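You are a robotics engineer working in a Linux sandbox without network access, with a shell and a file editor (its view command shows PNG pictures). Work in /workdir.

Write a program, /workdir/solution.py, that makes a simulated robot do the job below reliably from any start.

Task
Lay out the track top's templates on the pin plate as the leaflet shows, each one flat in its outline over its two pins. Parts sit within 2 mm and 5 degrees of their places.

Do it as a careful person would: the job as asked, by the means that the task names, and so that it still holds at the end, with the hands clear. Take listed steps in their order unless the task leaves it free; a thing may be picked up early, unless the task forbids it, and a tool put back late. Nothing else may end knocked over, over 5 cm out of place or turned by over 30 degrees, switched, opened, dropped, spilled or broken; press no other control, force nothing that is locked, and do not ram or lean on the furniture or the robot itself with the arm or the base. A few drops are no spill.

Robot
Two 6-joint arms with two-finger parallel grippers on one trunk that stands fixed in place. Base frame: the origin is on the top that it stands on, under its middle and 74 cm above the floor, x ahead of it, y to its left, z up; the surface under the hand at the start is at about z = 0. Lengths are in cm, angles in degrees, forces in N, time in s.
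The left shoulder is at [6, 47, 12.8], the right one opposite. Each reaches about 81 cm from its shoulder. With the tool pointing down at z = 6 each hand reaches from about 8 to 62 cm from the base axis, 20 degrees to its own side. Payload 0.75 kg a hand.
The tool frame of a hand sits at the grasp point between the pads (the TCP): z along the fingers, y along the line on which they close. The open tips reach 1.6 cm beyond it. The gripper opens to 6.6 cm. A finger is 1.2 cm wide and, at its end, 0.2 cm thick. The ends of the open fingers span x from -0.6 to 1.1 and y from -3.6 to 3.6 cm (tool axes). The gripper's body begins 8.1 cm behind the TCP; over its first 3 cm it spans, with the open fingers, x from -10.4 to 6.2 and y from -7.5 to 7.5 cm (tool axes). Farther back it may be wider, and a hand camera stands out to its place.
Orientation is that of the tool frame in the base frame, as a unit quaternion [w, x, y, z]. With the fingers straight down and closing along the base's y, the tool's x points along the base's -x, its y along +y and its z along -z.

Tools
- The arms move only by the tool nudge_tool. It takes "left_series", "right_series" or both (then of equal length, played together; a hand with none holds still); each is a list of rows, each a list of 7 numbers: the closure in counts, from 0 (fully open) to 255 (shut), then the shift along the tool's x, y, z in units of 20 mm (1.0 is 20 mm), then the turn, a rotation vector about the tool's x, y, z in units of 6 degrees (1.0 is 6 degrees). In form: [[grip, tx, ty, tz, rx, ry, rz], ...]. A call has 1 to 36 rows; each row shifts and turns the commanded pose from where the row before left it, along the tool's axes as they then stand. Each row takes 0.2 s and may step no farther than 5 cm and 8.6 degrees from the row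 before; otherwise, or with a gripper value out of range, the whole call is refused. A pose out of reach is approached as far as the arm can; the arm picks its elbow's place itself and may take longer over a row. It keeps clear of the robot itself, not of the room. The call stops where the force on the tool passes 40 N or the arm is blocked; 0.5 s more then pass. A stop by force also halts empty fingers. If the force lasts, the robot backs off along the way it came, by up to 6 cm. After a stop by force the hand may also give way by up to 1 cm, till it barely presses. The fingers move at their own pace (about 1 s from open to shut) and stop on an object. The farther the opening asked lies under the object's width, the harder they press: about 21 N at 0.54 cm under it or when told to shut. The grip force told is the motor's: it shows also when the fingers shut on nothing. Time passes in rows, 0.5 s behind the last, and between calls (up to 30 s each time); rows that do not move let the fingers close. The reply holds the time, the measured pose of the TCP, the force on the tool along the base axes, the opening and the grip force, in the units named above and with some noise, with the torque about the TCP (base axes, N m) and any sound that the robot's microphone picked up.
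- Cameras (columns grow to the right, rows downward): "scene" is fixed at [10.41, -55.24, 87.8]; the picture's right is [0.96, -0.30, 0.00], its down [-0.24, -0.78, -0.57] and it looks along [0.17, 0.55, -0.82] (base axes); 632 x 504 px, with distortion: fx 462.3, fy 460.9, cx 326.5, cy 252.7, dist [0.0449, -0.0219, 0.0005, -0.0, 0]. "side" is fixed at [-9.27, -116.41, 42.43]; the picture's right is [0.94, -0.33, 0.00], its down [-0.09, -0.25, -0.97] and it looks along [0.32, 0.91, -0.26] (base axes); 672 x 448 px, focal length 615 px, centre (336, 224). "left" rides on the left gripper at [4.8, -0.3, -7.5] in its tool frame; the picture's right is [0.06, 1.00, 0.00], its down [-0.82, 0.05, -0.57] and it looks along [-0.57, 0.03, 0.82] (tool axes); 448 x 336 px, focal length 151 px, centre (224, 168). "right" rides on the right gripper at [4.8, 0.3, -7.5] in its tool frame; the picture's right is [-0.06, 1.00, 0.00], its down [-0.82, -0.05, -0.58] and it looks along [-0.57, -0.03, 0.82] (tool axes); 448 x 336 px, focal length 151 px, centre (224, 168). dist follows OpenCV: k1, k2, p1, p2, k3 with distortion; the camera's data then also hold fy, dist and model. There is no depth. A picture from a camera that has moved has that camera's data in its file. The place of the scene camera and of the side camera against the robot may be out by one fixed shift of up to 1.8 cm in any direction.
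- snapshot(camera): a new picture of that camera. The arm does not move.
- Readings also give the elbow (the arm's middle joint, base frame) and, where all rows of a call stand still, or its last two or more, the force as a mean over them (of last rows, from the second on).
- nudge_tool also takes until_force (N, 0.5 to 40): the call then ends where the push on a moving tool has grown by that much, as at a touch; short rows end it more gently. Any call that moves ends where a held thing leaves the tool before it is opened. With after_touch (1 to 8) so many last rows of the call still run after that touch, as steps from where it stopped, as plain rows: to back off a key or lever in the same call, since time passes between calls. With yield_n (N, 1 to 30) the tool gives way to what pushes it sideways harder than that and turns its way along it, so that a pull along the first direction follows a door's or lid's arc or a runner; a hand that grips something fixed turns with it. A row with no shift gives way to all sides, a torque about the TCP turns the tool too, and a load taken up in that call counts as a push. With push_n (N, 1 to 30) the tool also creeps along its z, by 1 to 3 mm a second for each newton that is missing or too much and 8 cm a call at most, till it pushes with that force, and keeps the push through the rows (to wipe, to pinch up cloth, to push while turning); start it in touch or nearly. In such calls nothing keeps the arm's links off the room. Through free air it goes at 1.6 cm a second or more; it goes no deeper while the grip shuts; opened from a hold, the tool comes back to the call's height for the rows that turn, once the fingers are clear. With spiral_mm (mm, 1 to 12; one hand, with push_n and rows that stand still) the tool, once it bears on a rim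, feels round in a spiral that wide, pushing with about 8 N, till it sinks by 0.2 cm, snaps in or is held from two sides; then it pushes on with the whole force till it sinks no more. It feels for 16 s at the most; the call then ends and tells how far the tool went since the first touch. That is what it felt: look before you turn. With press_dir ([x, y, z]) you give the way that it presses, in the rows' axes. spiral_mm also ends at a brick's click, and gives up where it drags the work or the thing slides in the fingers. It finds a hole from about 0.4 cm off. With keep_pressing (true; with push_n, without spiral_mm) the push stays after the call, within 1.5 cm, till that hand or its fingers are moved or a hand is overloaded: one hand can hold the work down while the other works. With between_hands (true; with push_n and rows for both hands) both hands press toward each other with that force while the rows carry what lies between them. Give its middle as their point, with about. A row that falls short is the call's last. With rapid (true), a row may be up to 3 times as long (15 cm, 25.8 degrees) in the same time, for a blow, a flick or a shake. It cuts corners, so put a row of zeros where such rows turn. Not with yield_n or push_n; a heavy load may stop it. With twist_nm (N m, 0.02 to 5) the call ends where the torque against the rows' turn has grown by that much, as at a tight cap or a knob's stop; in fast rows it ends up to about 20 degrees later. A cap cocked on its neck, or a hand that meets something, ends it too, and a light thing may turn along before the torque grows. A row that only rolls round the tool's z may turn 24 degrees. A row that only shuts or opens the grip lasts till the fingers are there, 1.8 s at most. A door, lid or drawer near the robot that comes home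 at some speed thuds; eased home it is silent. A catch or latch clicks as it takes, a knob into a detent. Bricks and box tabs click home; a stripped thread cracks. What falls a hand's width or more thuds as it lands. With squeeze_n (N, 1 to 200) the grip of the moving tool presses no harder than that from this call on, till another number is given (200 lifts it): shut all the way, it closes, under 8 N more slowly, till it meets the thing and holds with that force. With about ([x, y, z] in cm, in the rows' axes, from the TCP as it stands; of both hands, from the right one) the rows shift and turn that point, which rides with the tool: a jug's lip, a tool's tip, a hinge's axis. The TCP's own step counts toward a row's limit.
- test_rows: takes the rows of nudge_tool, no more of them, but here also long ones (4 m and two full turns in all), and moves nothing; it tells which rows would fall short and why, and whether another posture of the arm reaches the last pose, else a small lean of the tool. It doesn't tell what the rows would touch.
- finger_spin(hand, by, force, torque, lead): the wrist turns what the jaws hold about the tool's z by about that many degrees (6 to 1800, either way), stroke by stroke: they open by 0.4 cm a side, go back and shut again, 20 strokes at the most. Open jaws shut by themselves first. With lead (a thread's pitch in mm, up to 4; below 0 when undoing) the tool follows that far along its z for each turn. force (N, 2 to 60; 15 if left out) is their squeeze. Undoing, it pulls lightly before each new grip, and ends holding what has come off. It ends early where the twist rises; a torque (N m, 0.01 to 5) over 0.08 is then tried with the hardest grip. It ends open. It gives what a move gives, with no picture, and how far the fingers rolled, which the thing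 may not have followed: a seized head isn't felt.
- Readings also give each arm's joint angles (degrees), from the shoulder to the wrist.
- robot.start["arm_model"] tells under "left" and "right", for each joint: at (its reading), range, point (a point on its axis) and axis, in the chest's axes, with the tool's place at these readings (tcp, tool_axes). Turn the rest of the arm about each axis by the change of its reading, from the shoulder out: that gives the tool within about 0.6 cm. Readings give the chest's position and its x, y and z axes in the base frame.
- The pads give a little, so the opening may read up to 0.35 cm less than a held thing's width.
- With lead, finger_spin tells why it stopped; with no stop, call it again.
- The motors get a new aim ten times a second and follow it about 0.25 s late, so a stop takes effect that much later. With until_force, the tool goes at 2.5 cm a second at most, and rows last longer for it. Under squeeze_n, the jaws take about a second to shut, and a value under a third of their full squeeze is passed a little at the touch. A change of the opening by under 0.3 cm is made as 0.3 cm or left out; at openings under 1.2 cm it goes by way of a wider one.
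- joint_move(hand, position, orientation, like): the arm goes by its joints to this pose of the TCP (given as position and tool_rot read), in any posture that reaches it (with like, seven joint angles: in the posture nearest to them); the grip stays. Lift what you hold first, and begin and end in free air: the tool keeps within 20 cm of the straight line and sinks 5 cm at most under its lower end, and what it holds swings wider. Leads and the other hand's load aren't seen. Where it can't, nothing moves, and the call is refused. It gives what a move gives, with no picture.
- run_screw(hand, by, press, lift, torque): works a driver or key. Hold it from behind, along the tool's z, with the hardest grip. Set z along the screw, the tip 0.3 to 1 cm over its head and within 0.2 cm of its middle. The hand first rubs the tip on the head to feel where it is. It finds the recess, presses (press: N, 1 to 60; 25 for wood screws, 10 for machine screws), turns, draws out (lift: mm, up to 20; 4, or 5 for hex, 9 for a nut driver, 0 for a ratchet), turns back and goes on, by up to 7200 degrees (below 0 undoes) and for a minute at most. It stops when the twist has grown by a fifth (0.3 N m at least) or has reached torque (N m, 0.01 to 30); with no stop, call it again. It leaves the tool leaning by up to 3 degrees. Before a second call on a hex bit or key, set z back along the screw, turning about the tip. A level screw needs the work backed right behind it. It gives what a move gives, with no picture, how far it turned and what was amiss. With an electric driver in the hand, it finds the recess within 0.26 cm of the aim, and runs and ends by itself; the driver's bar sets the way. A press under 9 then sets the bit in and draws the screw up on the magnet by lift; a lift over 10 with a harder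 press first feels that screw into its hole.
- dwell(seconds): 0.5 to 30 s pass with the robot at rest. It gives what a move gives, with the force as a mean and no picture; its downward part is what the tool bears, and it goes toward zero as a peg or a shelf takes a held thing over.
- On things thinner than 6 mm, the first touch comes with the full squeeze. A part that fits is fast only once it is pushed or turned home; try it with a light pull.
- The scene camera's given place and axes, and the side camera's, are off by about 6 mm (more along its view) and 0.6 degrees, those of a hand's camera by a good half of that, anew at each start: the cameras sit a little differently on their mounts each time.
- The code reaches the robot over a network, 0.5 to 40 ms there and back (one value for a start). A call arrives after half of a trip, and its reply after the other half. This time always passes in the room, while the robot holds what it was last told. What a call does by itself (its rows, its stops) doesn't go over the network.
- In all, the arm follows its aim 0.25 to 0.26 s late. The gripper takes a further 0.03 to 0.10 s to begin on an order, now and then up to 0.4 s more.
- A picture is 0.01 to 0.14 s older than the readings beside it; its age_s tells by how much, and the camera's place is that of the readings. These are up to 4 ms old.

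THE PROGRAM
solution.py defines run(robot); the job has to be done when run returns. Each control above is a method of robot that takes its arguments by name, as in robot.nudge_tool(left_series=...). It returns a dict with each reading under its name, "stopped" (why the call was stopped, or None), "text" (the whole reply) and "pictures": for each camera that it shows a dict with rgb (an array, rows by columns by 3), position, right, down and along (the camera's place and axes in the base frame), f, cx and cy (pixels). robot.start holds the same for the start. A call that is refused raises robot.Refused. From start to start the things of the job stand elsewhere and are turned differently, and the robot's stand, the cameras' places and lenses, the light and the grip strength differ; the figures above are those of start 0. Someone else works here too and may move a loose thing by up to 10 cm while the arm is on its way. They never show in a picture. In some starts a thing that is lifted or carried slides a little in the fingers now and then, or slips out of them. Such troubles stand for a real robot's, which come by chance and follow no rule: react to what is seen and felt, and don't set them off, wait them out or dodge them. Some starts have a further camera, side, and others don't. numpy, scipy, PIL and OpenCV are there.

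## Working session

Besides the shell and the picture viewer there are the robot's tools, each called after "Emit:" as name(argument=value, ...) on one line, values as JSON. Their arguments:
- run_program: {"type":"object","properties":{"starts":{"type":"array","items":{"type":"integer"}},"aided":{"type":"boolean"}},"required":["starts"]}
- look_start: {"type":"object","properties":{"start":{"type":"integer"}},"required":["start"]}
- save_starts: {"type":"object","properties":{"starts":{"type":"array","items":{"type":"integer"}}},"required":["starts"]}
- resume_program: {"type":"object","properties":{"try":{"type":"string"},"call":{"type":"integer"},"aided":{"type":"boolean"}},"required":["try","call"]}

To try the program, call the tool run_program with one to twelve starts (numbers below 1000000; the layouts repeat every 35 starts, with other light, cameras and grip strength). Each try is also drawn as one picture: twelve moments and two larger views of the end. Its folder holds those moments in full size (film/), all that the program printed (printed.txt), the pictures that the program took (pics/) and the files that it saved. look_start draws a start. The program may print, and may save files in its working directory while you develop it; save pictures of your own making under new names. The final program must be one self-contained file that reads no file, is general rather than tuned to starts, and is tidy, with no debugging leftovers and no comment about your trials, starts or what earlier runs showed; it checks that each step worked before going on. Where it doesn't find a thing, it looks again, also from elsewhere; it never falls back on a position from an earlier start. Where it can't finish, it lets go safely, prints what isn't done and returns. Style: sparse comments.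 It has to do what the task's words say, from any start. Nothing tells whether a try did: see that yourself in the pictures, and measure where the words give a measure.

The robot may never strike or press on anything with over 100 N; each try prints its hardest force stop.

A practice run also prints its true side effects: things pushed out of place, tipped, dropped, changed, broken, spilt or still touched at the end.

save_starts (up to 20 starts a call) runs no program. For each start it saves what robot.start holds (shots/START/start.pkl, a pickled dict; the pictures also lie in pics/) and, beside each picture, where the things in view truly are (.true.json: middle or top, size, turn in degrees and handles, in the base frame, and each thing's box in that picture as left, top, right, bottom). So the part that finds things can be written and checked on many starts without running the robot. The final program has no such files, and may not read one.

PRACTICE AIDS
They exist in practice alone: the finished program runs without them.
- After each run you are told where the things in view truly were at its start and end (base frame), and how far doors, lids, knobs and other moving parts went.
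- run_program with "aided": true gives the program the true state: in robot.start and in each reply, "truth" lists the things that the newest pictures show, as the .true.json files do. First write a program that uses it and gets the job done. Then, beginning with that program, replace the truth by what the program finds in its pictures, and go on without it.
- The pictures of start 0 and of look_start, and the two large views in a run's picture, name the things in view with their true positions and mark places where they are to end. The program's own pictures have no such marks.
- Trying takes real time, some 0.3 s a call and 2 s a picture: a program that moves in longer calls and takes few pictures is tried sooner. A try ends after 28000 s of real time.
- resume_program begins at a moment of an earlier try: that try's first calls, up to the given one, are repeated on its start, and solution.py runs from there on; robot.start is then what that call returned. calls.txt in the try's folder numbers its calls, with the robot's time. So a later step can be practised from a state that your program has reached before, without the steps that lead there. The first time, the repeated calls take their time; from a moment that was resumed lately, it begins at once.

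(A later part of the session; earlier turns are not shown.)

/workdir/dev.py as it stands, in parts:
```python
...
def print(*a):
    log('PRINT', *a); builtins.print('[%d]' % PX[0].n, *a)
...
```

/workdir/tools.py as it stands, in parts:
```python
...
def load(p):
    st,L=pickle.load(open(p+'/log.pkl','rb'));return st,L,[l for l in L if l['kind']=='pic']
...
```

Emit:
run_program(starts=[23,24,25,26], aided=true)

```text
start 23: the program ran to its end; ended at 677 s after 570 calls; force stops 0; side effects: none; picture: runs/014_start23/film.png
truly, at the start (base frame, cm): back template middle [17.9, 23.5, 1.9], turned -158.0 degrees; left front template middle [14.2, -21.5, 1.8], turned -67.0 degrees; right front template middle [21.1, 40.0, 1.8], turned 144.0 degrees; sleeve template middle [36.0, 22.7, 1.9], turned -98.0 degrees; sleeve template middle [22.3, -33.5, 1.9], turned -156.0 degrees; left hood template middle [32.5, -21.4, 1.9], turned -133.0 degrees; right hood template middle [31.2, 32.6, 1.9], turned 158.0 degrees; pocket template middle [45.5, 40.5, 1.6], turned -79.0 degrees; pocket template middle [35.5, -32.6, 1.9], turned 34.0 degrees; collar template middle [44.7, -27.9, 1.9], turned 139.0 degrees; hem band template middle [41.2, 0.5, 1.9], turned 3.0 degrees; pin plate middle [26.0, 0.5, 1.9], turned -90.0 degrees; lay plan board middle [31.2, 0.5, 0.5], turned -90.0 degrees; lay plan leaflet middle [59.8, -4.2, 13.3], turned -90.0 degrees
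truly, at the end (base frame, cm): back template middle [29.8, 6.6, 3.1], turned -90.0 degrees; left front template middle [29.8, 12.7, 3.1], turned -90.0 degrees; right front template middle [29.8, 0.4, 3.1], turned -90.0 degrees; sleeve template middle [29.8, -4.8, 3.1], turned -90.0 degrees; sleeve template middle [29.8, -10.1, 3.1], turned 90.0 degrees; left hood template middle [21.5, 12.2, 3.1], turned -90.0 degrees; right hood template middle [21.4, 7.3, 3.1], turned -90.0 degrees; pocket template middle [22.6, 2.4, 3.1], turned -90.0 degrees; pocket template middle [22.6, -1.5, 3.1], turned -90.0 degrees; collar template middle [23.0, -8.7, 3.1], turned 180.0 degrees; hem band template middle [19.0, -1.3, 3.1], turned 0.0 degrees; ribbon reel middle [31.7, -71.0, 1.0], turned -75.0 degrees
[57] dropped
[75] dropped
[93] dropped
[116] dropped
[171] dropped
[188] dropped
[249] dropped
[357] the right hood has moved
[570] All templates lie in their outlines.

start 24: the program ran to its end; ended at 602 s after 497 calls; force stops 0; side effects: none; picture: runs/014_start24/film.png
truly, at the start (base frame, cm): back template middle [11.9, 29.4, 1.5], turned -180.0 degrees; left front template middle [24.4, -21.2, 1.9], turned -109.0 degrees; right front template middle [25.1, 25.5, 1.9], turned -60.0 degrees; sleeve template middle [40.6, 21.3, 1.9], turned -92.0 degrees; sleeve template middle [18.3, -31.0, 1.9], turned 4.0 degrees; left hood template middle [42.8, -10.6, 1.9], turned -122.0 degrees; right hood template middle [36.8, 30.9, 1.9], turned -14.0 degrees; pocket template middle [45.0, 29.4, 1.9], turned 54.0 degrees; pocket template middle [42.4, -28.9, 1.9], turned -93.0 degrees; collar template middle [48.9, -28.3, 1.0], turned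 4.0 degrees; hem band template middle [42.6, 7.6, 1.9], turned -145.0 degrees; lay plan board middle [31.2, 0.5, 0.5], turned -90.0 degrees; pin plate middle [26.0, 0.5, 1.9], turned -90.0 degrees; lay plan leaflet middle [59.3, 1.3, 13.3], turned -90.0 degrees
truly, at the end (base frame, cm): back template middle [29.8, 6.6, 3.1], turned -90.0 degrees; left front template middle [29.8, 12.7, 3.1], turned -90.0 degrees; right front template middle [29.8, 0.5, 3.1], turned -90.0 degrees; sleeve template middle [29.8, -4.8, 3.1], turned -90.0 degrees; sleeve template middle [29.8, -10.1, 3.1], turned 90.0 degrees; left hood template middle [21.5, 12.2, 3.1], turned -90.0 degrees; right hood template middle [21.4, 7.3, 3.1], turned -90.0 degrees; pocket template middle [22.7, 2.5, 3.1], turned -90.0 degrees; pocket template middle [22.6, -1.5, 3.1], turned -90.0 degrees; collar template middle [22.9, -8.7, 3.1], turned -180.0 degrees; hem band template middle [19.0, -1.2, 3.1], turned 180.0 degrees; ribbon reel middle [31.7, -71.0, 1.0], turned -75.0 degrees
[57] dropped
[75] dropped
[245] dropped
[261] dropped
[305] dropped
[307] the left hood is out of reach
[373] dropped
[392] dropped
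[497] All templates lie in their outlines.

start 25: the program ran to its end; ended at 630 s after 495 calls; force stops 0; side effects: none; picture: runs/014_start25/film.png
truly, at the start (base frame, cm): back template middle [23.0, 25.8, 1.9], turned -150.0 degrees; left front template middle [21.8, -20.3, 1.9], turned 69.0 degrees; right front template middle [31.5, 40.8, 1.6], turned -103.0 degrees; sleeve template middle [47.6, 19.9, 1.9], turned -101.0 degrees; sleeve template middle [27.0, -39.0, 1.8], turned 57.0 degrees; left hood template middle [36.8, -19.1, 1.9], turned 179.0 degrees; right hood template middle [42.5, 30.6, 1.9], turned 126.0 degrees; pocket template middle [45.3, 40.6, 1.6], turned -33.0 degrees; pocket template middle [42.2, -39.7, 1.5], turned 86.0 degrees; collar template middle [36.1, -38.7, 1.9], turned 168.0 degrees; hem band template middle [47.9, 6.1, 1.9], turned -157.0 degrees; pin plate middle [31.0, 0.5, 1.9], turned -90.0 degrees; lay plan board middle [36.2, 0.5, 0.5], turned -90.0 degrees; lay plan leaflet middle [64.2, 0.9, 13.3], turned -89.0 degrees
truly, at the end (base frame, cm): back template middle [34.8, 6.6, 3.1], turned -90.0 degrees; left front template middle [34.8, 12.6, 3.1], turned -90.0 degrees; right front template middle [34.8, 0.5, 3.1], turned -90.0 degrees; sleeve template middle [34.8, -4.8, 3.1], turned -90.0 degrees; sleeve template middle [34.8, -10.1, 3.1], turned 90.0 degrees; left hood template middle [26.4, 12.2, 3.1], turned -90.0 degrees; right hood template middle [26.4, 7.3, 3.1], turned -90.0 degrees; pocket template middle [27.6, 2.5, 3.1], turned -90.0 degrees; pocket template middle [27.6, -1.5, 3.1], turned -90.0 degrees; collar template middle [27.9, -8.7, 3.1], turned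 180.0 degrees; hem band template middle [24.0, -1.2, 3.1], turned -180.0 degrees; ribbon reel middle [36.7, -71.0, 1.0], turned -75.0 degrees
[57] dropped
[192] dropped
[252] dropped
[293] dropped
[357] dropped
[495] All templates lie in their outlines.

start 26: the program ran to its end; ended at 921 s after 701 calls; force stops 0; side effects: none; picture: runs/014_start26/film.png
truly, at the start (base frame, cm): back template middle [13.8, 23.9, 1.7], turned -54.0 degrees; left front template middle [19.8, -20.9, 1.9], turned 120.0 degrees; right front template middle [15.3, 35.7, 1.9], turned 105.0 degrees; sleeve template middle [38.2, 21.9, 1.9], turned 95.0 degrees; sleeve template middle [20.1, -34.2, 1.9], turned -146.0 degrees; left hood template middle [34.0, -21.8, 1.9], turned -80.0 degrees; right hood template middle [39.4, 35.0, 1.9], turned 130.0 degrees; pocket template middle [48.4, 39.0, 1.6], turned 94.0 degrees; pocket template middle [30.0, -30.1, 1.9], turned -172.0 degrees; collar template middle [46.5, -31.7, 1.9], turned -144.0 degrees; hem band template middle [40.0, 10.6, 1.9], turned 17.0 degrees; lay plan board middle [31.2, 0.5, 0.5], turned -90.0 degrees; pin plate middle [26.0, 0.5, 1.9], turned -90.0 degrees; lay plan leaflet middle [59.0, -1.7, 13.3], turned -91.0 degrees
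truly, at the end (base frame, cm): back template middle [29.8, 6.6, 3.1], turned -90.0 degrees; left front template middle [29.8, 12.7, 3.1], turned -90.0 degrees; right front template middle [29.8, 0.5, 3.1], turned -90.0 degrees; sleeve template middle [29.8, -4.8, 3.1], turned -90.0 degrees; sleeve template middle [29.8, -10.1, 3.1], turned 90.0 degrees; left hood template middle [21.4, 12.2, 3.1], turned -90.0 degrees; right hood template middle [21.4, 7.2, 3.1], turned -90.0 degrees; pocket template middle [22.7, 2.5, 3.1], turned -90.0 degrees; pocket template middle [22.6, -1.5, 3.1], turned -90.0 degrees; collar template middle [23.3, -10.0, 3.0], turned 2.0 degrees; hem band template middle [19.0, -1.2, 3.1], turned 0.0 degrees; ribbon reel middle [31.7, -71.0, 1.0], turned -75.0 degrees
n row 14 (left hand): the arm was blocked (upper arm on something outside); the commanded pose is now the measured one
[624] the left arm was stopped: stopped in row 3 (left hand): the arm was blocked (upper arm on something outside); the commanded pose is now the measured one
[630] the left arm was stopped: stopped in row 3 (left hand): the arm was blocked (upper arm on something outside); the commanded pose is now the measured one
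[636] the left arm was stopped: stopped in row 2 (left hand): the arm was blocked (upper arm on something outside); the commanded pose is now the measured one
[639] the left arm was stopped: stopped (left hand): the arm was blocked (upper arm on something outside); the commanded pose is now the measured one
[645] the left arm was stopped: stopped in row 3 (left hand): the arm was blocked (upper arm on something outside); the commanded pose is now the measured one
[651] the left arm was stopped: stopped in row 3 (left hand): the arm was blocked (upper arm on something outside); the commanded pose is now the measured one
[657] the left arm was stopped: stopped in row 2 (left hand): the arm was blocked (upper arm on something outside); the commanded pose is now the measured one
[661] the left arm was stopped: stopped in row 2 (left hand): the arm was blocked (upper arm on something outside); the commanded pose is now the measured one
[665] the left arm was stopped: stopped in row 2 (left hand): the arm was blocked (upper arm on something outside); the commanded pose is now the measured one
[671] the left arm was stopped: stopped in row 3 (left hand): the arm was blocked (upper arm on something outside); the commanded pose is now the measured one
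[674] the left arm was stopped: stopped (left hand): the arm was blocked (upper arm on something outside); the commanded pose is now the measured one
[680] the left arm was stopped: stopped in row 2 (left hand): the arm was blocked (upper arm on something outside); the commanded pose is now the measured one
[683] the left arm was stopped: stopped (left hand): the arm was blocked (upper arm on something outside); the commanded pose is now the measured one
[689] the left arm was stopped: stopped in row 2 (left hand): the arm was blocked (upper arm on something outside); the commanded pose is now the measured one
[695] the left arm was stopped: stopped in row 2 (left hand): the arm was blocked (upper arm on something outside); the commanded pose is now the measured one
[701] Not laid: collar
```

```bash
cd /workdir && grep -h "DROP" runs/014*/log.txt | cut -c1-110 | grep -v "tilt 0 " | grep -B1 "lies" | grep -v "^--" | head -60; echo; grep -E "PRINT|DROP|plan|RECOVER|is_laid|picked" runs/014_start26/log.txt | sed -n '/plan collar/,$p' | cut -c1-160 | head -40
```

```text
[56 92s] DROP back [4.05 6.26 5.49] yaw 0.4 tilt 0.5
[57 92s] DROP lies [29.4, 7.6, 3.8] -93.0 tilt 10 [2.1, 5.4]
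[74 113s] DROP back [3.63 6.08 5.69] yaw 0.1 tilt 0.4
[75 113s] DROP lies [29.4, 7.7, 3.8] -93.0 tilt 10 [2.1, 5.4]
[92 134s] DROP back [3.8  6.04 5.89] yaw 0.2 tilt 0.0
[93 134s] DROP lies [29.6, 7.3, 3.8] -91.0 tilt 11 [2.1, 5.5]
[115 158s] DROP back [3.66 5.96 5.73] yaw 0.1 tilt 0.3
[116 158s] DROP lies [29.8, 7.2, 3.8] -91.0 tilt 11 [2.1, 5.5]
[170 222s] DROP left front [-13.01 -15.83   6.05] yaw -10.5 tilt 0.2
[171 222s] DROP lies [13.4, -16.6, 1.7] -95.0 tilt 8 [0.0, 3.3]
[248 334s] DROP right front [-2.52 27.99  5.76] yaw 130.8 tilt 0.4
[249 334s] DROP lies [23.5, 28.4, 6.8] 41.0 tilt 1 [5.7, 7.9]
[56 94s] DROP back [3.83 6.11 5.71] yaw 0.5 tilt 0.5
[57 94s] DROP lies [29.1, 7.4, 3.8] -93.0 tilt 10 [2.1, 5.5]
[74 115s] DROP back [3.63 6.02 5.79] yaw -0.2 tilt 0.2
[75 115s] DROP lies [29.5, 7.2, 3.8] -91.0 tilt 11 [2.1, 5.5]
[244 312s] DROP right hood [-4.72  6.5   5.58] yaw -0.2 tilt 0.4
[245 312s] DROP lies [22.2, 8.3, 3.7] -89.0 tilt 15 [2.1, 5.2]
[260 341s] DROP left hood [-14.73  -1.69   5.83] yaw 141.7 tilt 0.1
[261 341s] DROP lies [12.6, -0.9, 1.5] 56.0 tilt 8 [0.0, 3.1]
[372 471s] DROP pocket [-3.26  1.98  5.81] yaw -0.1 tilt 0.1
[373 471s] DROP lies [22.7, 3.6, 3.6] -90.0 tilt 19 [2.1, 5.1]
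[391 492s] DROP pocket [-3.44  2.03  5.83] yaw 0.0 tilt 0.4
[392 492s] DROP lies [21.7, 4.2, 3.7] -133.0 tilt 7 [2.5, 4.9]
[56 92s] DROP back [3.67 5.9  5.58] yaw -0.0 tilt 0.5
[57 92s] DROP lies [33.5, 9.2, 3.6] -97.0 tilt 6 [2.1, 5.2]
[191 252s] DROP sleeve [  3.68 -10.54   5.59] yaw 179.9 tilt 0.5
[192 252s] DROP lies [34.9, -11.4, 3.7] 92.0 tilt 11 [2.1, 5.3]
[251 326s] DROP left hood [-4.63 11.86  5.75] yaw 0.3 tilt 0.3
[252 326s] DROP lies [26.2, 11.0, 3.6] -96.0 tilt 14 [2.1, 5.2]
[292 369s] DROP right hood [-4.6   6.68  5.76] yaw 0.2 tilt 0.4
[293 369s] DROP lies [28.1, 8.8, 3.7] -96.0 tilt 6 [2.5, 5.0]
[356 476s] DROP pocket [  7.79 -16.85   5.89] yaw -74.4 tilt 0.4
[357 476s] DROP lies [45.3, 40.7, 1.6] -33.0 tilt 15 [0.0, 3.3]
[136 185s] DROP right front [-2.95 23.08  5.72] yaw 89.8 tilt 0.2
[137 185s] DROP lies [23.1, 23.6, 6.7] 0.0 tilt 1 [5.6, 7.8]
[140 189s] DROP right front [-2.97 22.93  5.88] yaw 89.9 tilt 0.3
[141 189s] DROP lies [23.0, 23.5, 6.9] 0.0 tilt 1 [5.8, 7.9]
[242 296s] DROP sleeve [  3.62 -10.42   5.83] yaw -179.9 tilt 0.2
[243 296s] DROP lies [29.4, -11.9, 3.6] 95.0 tilt 10 [2.0, 5.2]
[329 396s] DROP right hood [-4.49  6.68  5.7 ] yaw -0.2 tilt 0.3
[330 396s] DROP lies [22.3, 8.4, 3.8] -91.0 tilt 7 [2.5, 5.1]
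[468 538s] DROP collar [-3.2  -9.26  5.69] yaw 89.8 tilt 0.2
[469 538s] DROP lies [23.3, -10.0, 3.0] 2.0 tilt 111 [1.5, 4.4]

[455 517s] plan collar [ 20.41 -32.26   0.89] yaw 127.1 tilt 7.6 45 -> 0.03 right gyaw 180 lean 0 collar
[466 534s] picked width 1.08 [-0.09 -0.05  0.13]
[468 538s] DROP collar [-3.2  -9.26  5.69] yaw 89.8 tilt 0.2
[469 538s] DROP lies [23.3, -10.0, 3.0] 2.0 tilt 111 [1.5, 4.4]
[469 538s] PRINT dropped
[469 538s] RECOVER right 0.0 [-3.19 -9.15  8.02] yaw 90.0 tilt 0.6
[512 629s] plan collar [-2.91 -7.98  2.86] yaw 66.7 tilt 46.5 17 -> 1.65 right gyaw 0 lean 20 collar
[514 634s] PRINT the collar is not where it was
[514 634s] RECOVER right 6.6 [-8.38 -7.91  8.04] yaw -126.1 tilt 37.8
[538 679s] plan collar [ -2.51 -10.4    2.23] yaw -89.1 tilt 3.7 14 -> 0.01 right gyaw 0 lean 0 collar
[540 682s] PRINT the collar is not where it was
[540 682s] RECOVER right 6.6 [ -2.8  -11.08   9.37] yaw 91.1 tilt 3.4
[618 857s] PRINT the left arm was stopped: stopped in row 14 (left hand): the arm was blocked (upper arm on something outside); the commanded pose is now the me
[618 857s] RECOVER left 6.6 [-11.64  33.28  15.13] yaw -179.9 tilt 10.3
[624 862s] PRINT the left arm was stopped: stopped in row 3 (left hand): the arm was blocked (upper arm on something outside); the commanded pose is now the mea
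[624 862s] RECOVER left 6.6 [-11.73  33.76  14.46] yaw 179.7 tilt 10.4
[630 866s] PRINT the left arm was stopped: stopped in row 3 (left hand): the arm was blocked (upper arm on something outside); the commanded pose is now the mea
[630 866s] RECOVER left 6.6 [-11.84  33.93  14.39] yaw 179.3 tilt 10.9
[636 870s] PRINT the left arm was stopped: stopped in row 2 (left hand): the arm was blocked (upper arm on something outside); the commanded pose is now the mea
[636 870s] RECOVER left 6.6 [-11.94  33.93  14.41] yaw -179.8 tilt 11.2
[639 873s] PRINT the left arm was stopped: stopped (left hand): the arm was blocked (upper arm on something outside); the commanded pose is now the measured one
[639 873s] RECOVER left 6.6 [-11.75  33.75  16.79] yaw -178.9 tilt 11.7
[645 877s] PRINT the left arm was stopped: stopped in row 3 (left hand): the arm was blocked (upper arm on something outside); the commanded pose is now the mea
[645 877s] RECOVER left 6.6 [-11.93  34.14  14.15] yaw -179.9 tilt 11.1
[651 882s] PRINT the left arm was stopped: stopped in row 3 (left hand): the arm was blocked (upper arm on something outside); the commanded pose is now the mea
[651 882s] RECOVER left 6.6 [-12.03  34.45  14.05] yaw 179.9 tilt 11.5
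[657 886s] PRINT the left arm was stopped: stopped in row 2 (left hand): the arm was blocked (upper arm on something outside); the commanded pose is now the mea
[657 886s] RECOVER left 6.6 [-12.1   34.5   14.12] yaw -179.5 tilt 11.8
[661 889s] PRINT the left arm was stopped: stopped in row 2 (left hand): the arm was blocked (upper arm on something outside); the commanded pose is now the mea
[661 889s] RECOVER left 6.6 [-11.81  34.25  14.45] yaw -179.3 tilt 11.1
[665 893s] PRINT the left arm was stopped: stopped in row 2 (left hand): the arm was blocked (upper arm on something outside); the commanded pose is now the mea
[665 893s] RECOVER left 6.6 [-11.77  34.22  16.28] yaw -179.2 tilt 11.8
[671 897s] PRINT the left arm was stopped: stopped in row 3 (left hand): the arm was blocked (upper arm on something outside); the commanded pose is now the mea
[671 897s] RECOVER left 6.6 [-12.02  34.61  14.28] yaw -179.7 tilt 11.8
[674 899s] PRINT the left arm was stopped: stopped (left hand): the arm was blocked (upper arm on something outside); the commanded pose is now the measured one
[674 899s] RECOVER left 6.6 [-11.71  34.36  16.66] yaw -178.9 tilt 11.9
[680 904s] PRINT the left arm was stopped: stopped in row 2 (left hand): the arm was blocked (upper arm on something outside); the commanded pose is now the mea
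[680 904s] RECOVER left 6.6 [-11.76  34.51  14.16] yaw -179.5 tilt 11.0
[683 906s] PRINT the left arm was stopped: stopped (left hand): the arm was blocked (upper arm on something outside); the commanded pose is now the measured one
[683 906s] RECOVER left 6.6 [-11.47  34.17  16.73] yaw -177.9 tilt 11.2
```

View /workdir/runs/014_start26/film.png

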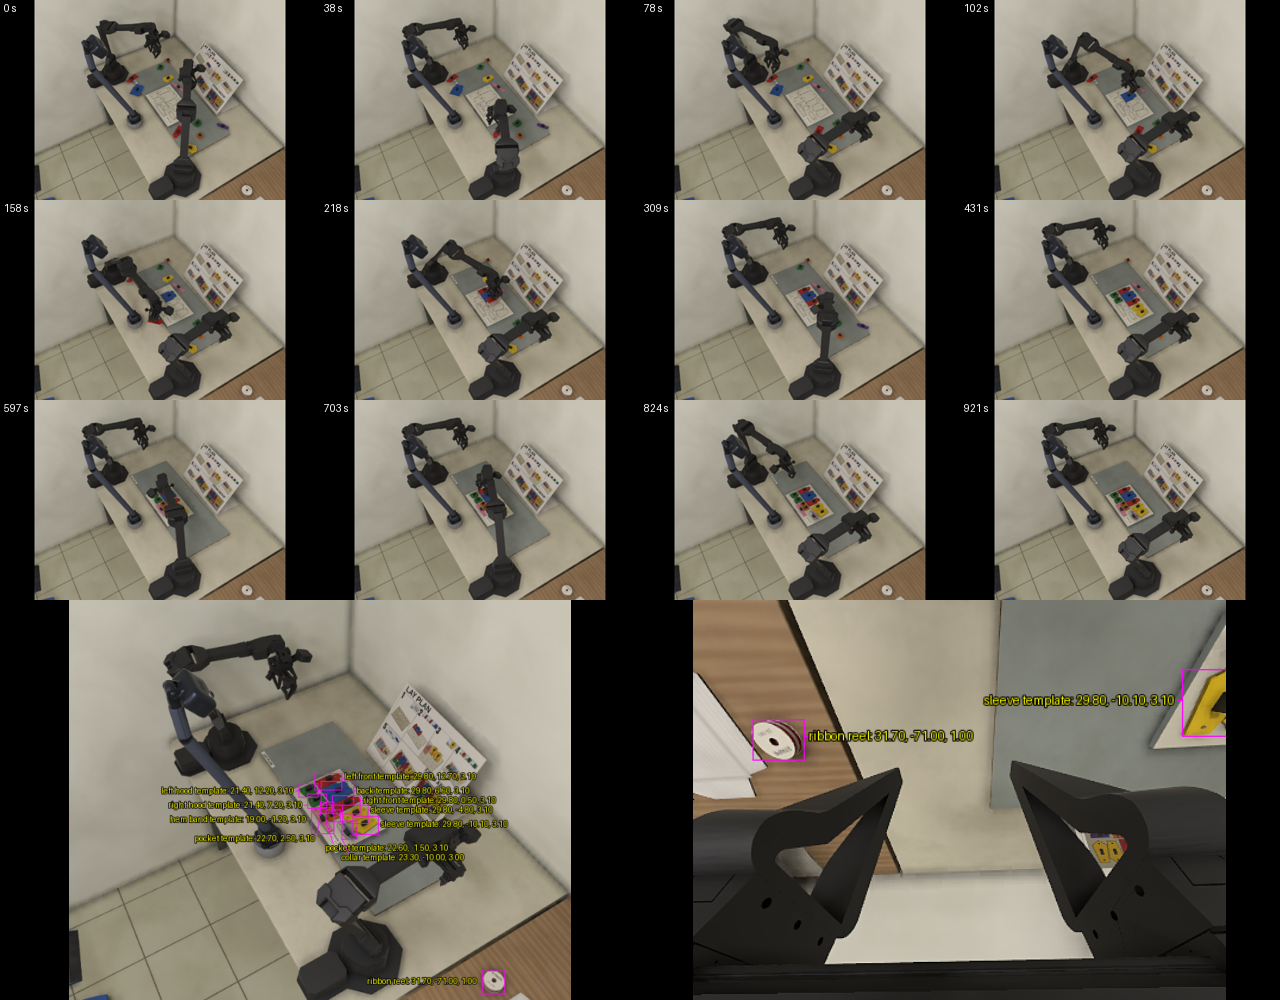

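```bash
cd /workdir && python3 - <<'E'
import pickle,glob,numpy as np
np.set_printoptions(precision=1,suppress=True,linewidth=200)
R=pickle.load(open('runs/014_start26/rec.pkl','rb'))
for i in (618,624,645,651): r=R[i][2];print(i,r['left_joint angles'],r['left_elbow'],r['left_position'])
for side,sg in(('left',1),('right',-1)):
    out=[]
    for f in sorted(glob.glob('runs/01[0-4]*/rec.pkl')):
        R=pickle.load(open(f,'rb'))
        E=[(sg*r[side+'_elbow'][1],r[side+'_elbow'][0],r[side+'_joint angles'][1],i) for i,(n,k,r) in enumerate(R) if isinstance(r,dict) and side+'_elbow' in r]
        e=max(E);out.append((round(e[0],1),e[1],e[2],f[5:-8],e[3]))
    print(side,sorted(out)[::-1][:8])
E
grep -E "PRINT|DROP|plan" runs/014_start24/log.txt | sed -n '/\[30[0-9] /p;/\[31[0-9] /p' | cut -c1-150
```

```text
618 [47.3, -32.6, 0.0, 135.2, 8.0, 85.8, 49.3] [-1.61, 55.2, 41.31] [14.33, 33.94, 15.15]
624 [46.9, -32.7, 0.0, 136.6, 7.5, 85.1, 48.4] [-1.68, 55.21, 41.31] [14.24, 34.41, 14.48]
645 [46.4, -32.9, 0.1, 137.4, 7.6, 85.3, 48.2] [-1.8, 55.21, 41.21] [14.04, 34.79, 14.18]
651 [45.7, -33.2, 0.1, 137.8, 7.7, 85.7, 47.3] [-2.01, 55.21, 41.21] [13.93, 35.09, 14.08]
left [(55.2, -2.07, -33.3, '014_start26', 668), (53.3, 2.2, -25.1, '010_start11', 43), (53.2, 2.7, -24.5, '014_start24', 43), (53.2, 2.4, -24.7, '014_start23', 43), (52.4, -0.09, -26.7, '012_start67', 43), (52.3, -0.1, -26.6, '011_start67', 43), (52.2, -0.1, -26.4, '010_start32', 43), (51.3, 2.81, -21.2, '011_start68', 43)]
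right [(65.9, 4.3, -49.6, '014_start26', 597), (52.8, 2.6, -23.8, '014_start24', 22), (52.6, 2.71, -23.5, '014_start23', 22), (52.4, 2.9, -23.0, '010_start11', 22), (51.1, 4.79, -19.3, '012_start21', 180), (50.2, 3.49, -18.8, '013_start8', 22), (50.1, 3.8, -18.5, '012_start14', 22), (50.1, 3.51, -18.7, '012_start8', 22)]
[304 395s] DROP left hood [-9.2  18.82  5.88] yaw 27.6 tilt 0.4
[305 395s] DROP lies [16.4, 19.1, 1.9] -53.0 tilt 0 [0.9, 2.9]
[305 395s] PRINT dropped
[307 397s] plan left hood [30.46 -8.25  0.41] yaw 172.6 tilt 15.7 26 -> 175.78 right gyaw 0 lean 30 REST [-15.41 -10.     0.  ] yaw -45.0 tilt 0.0
[307 397s] PRINT the left hood is out of reach
[312 405s] plan left hood [-9.67 18.69  0.9 ] yaw 36.7 tilt 0.5 84 -> 0.00 left gyaw 0 lean 0 left hood
```

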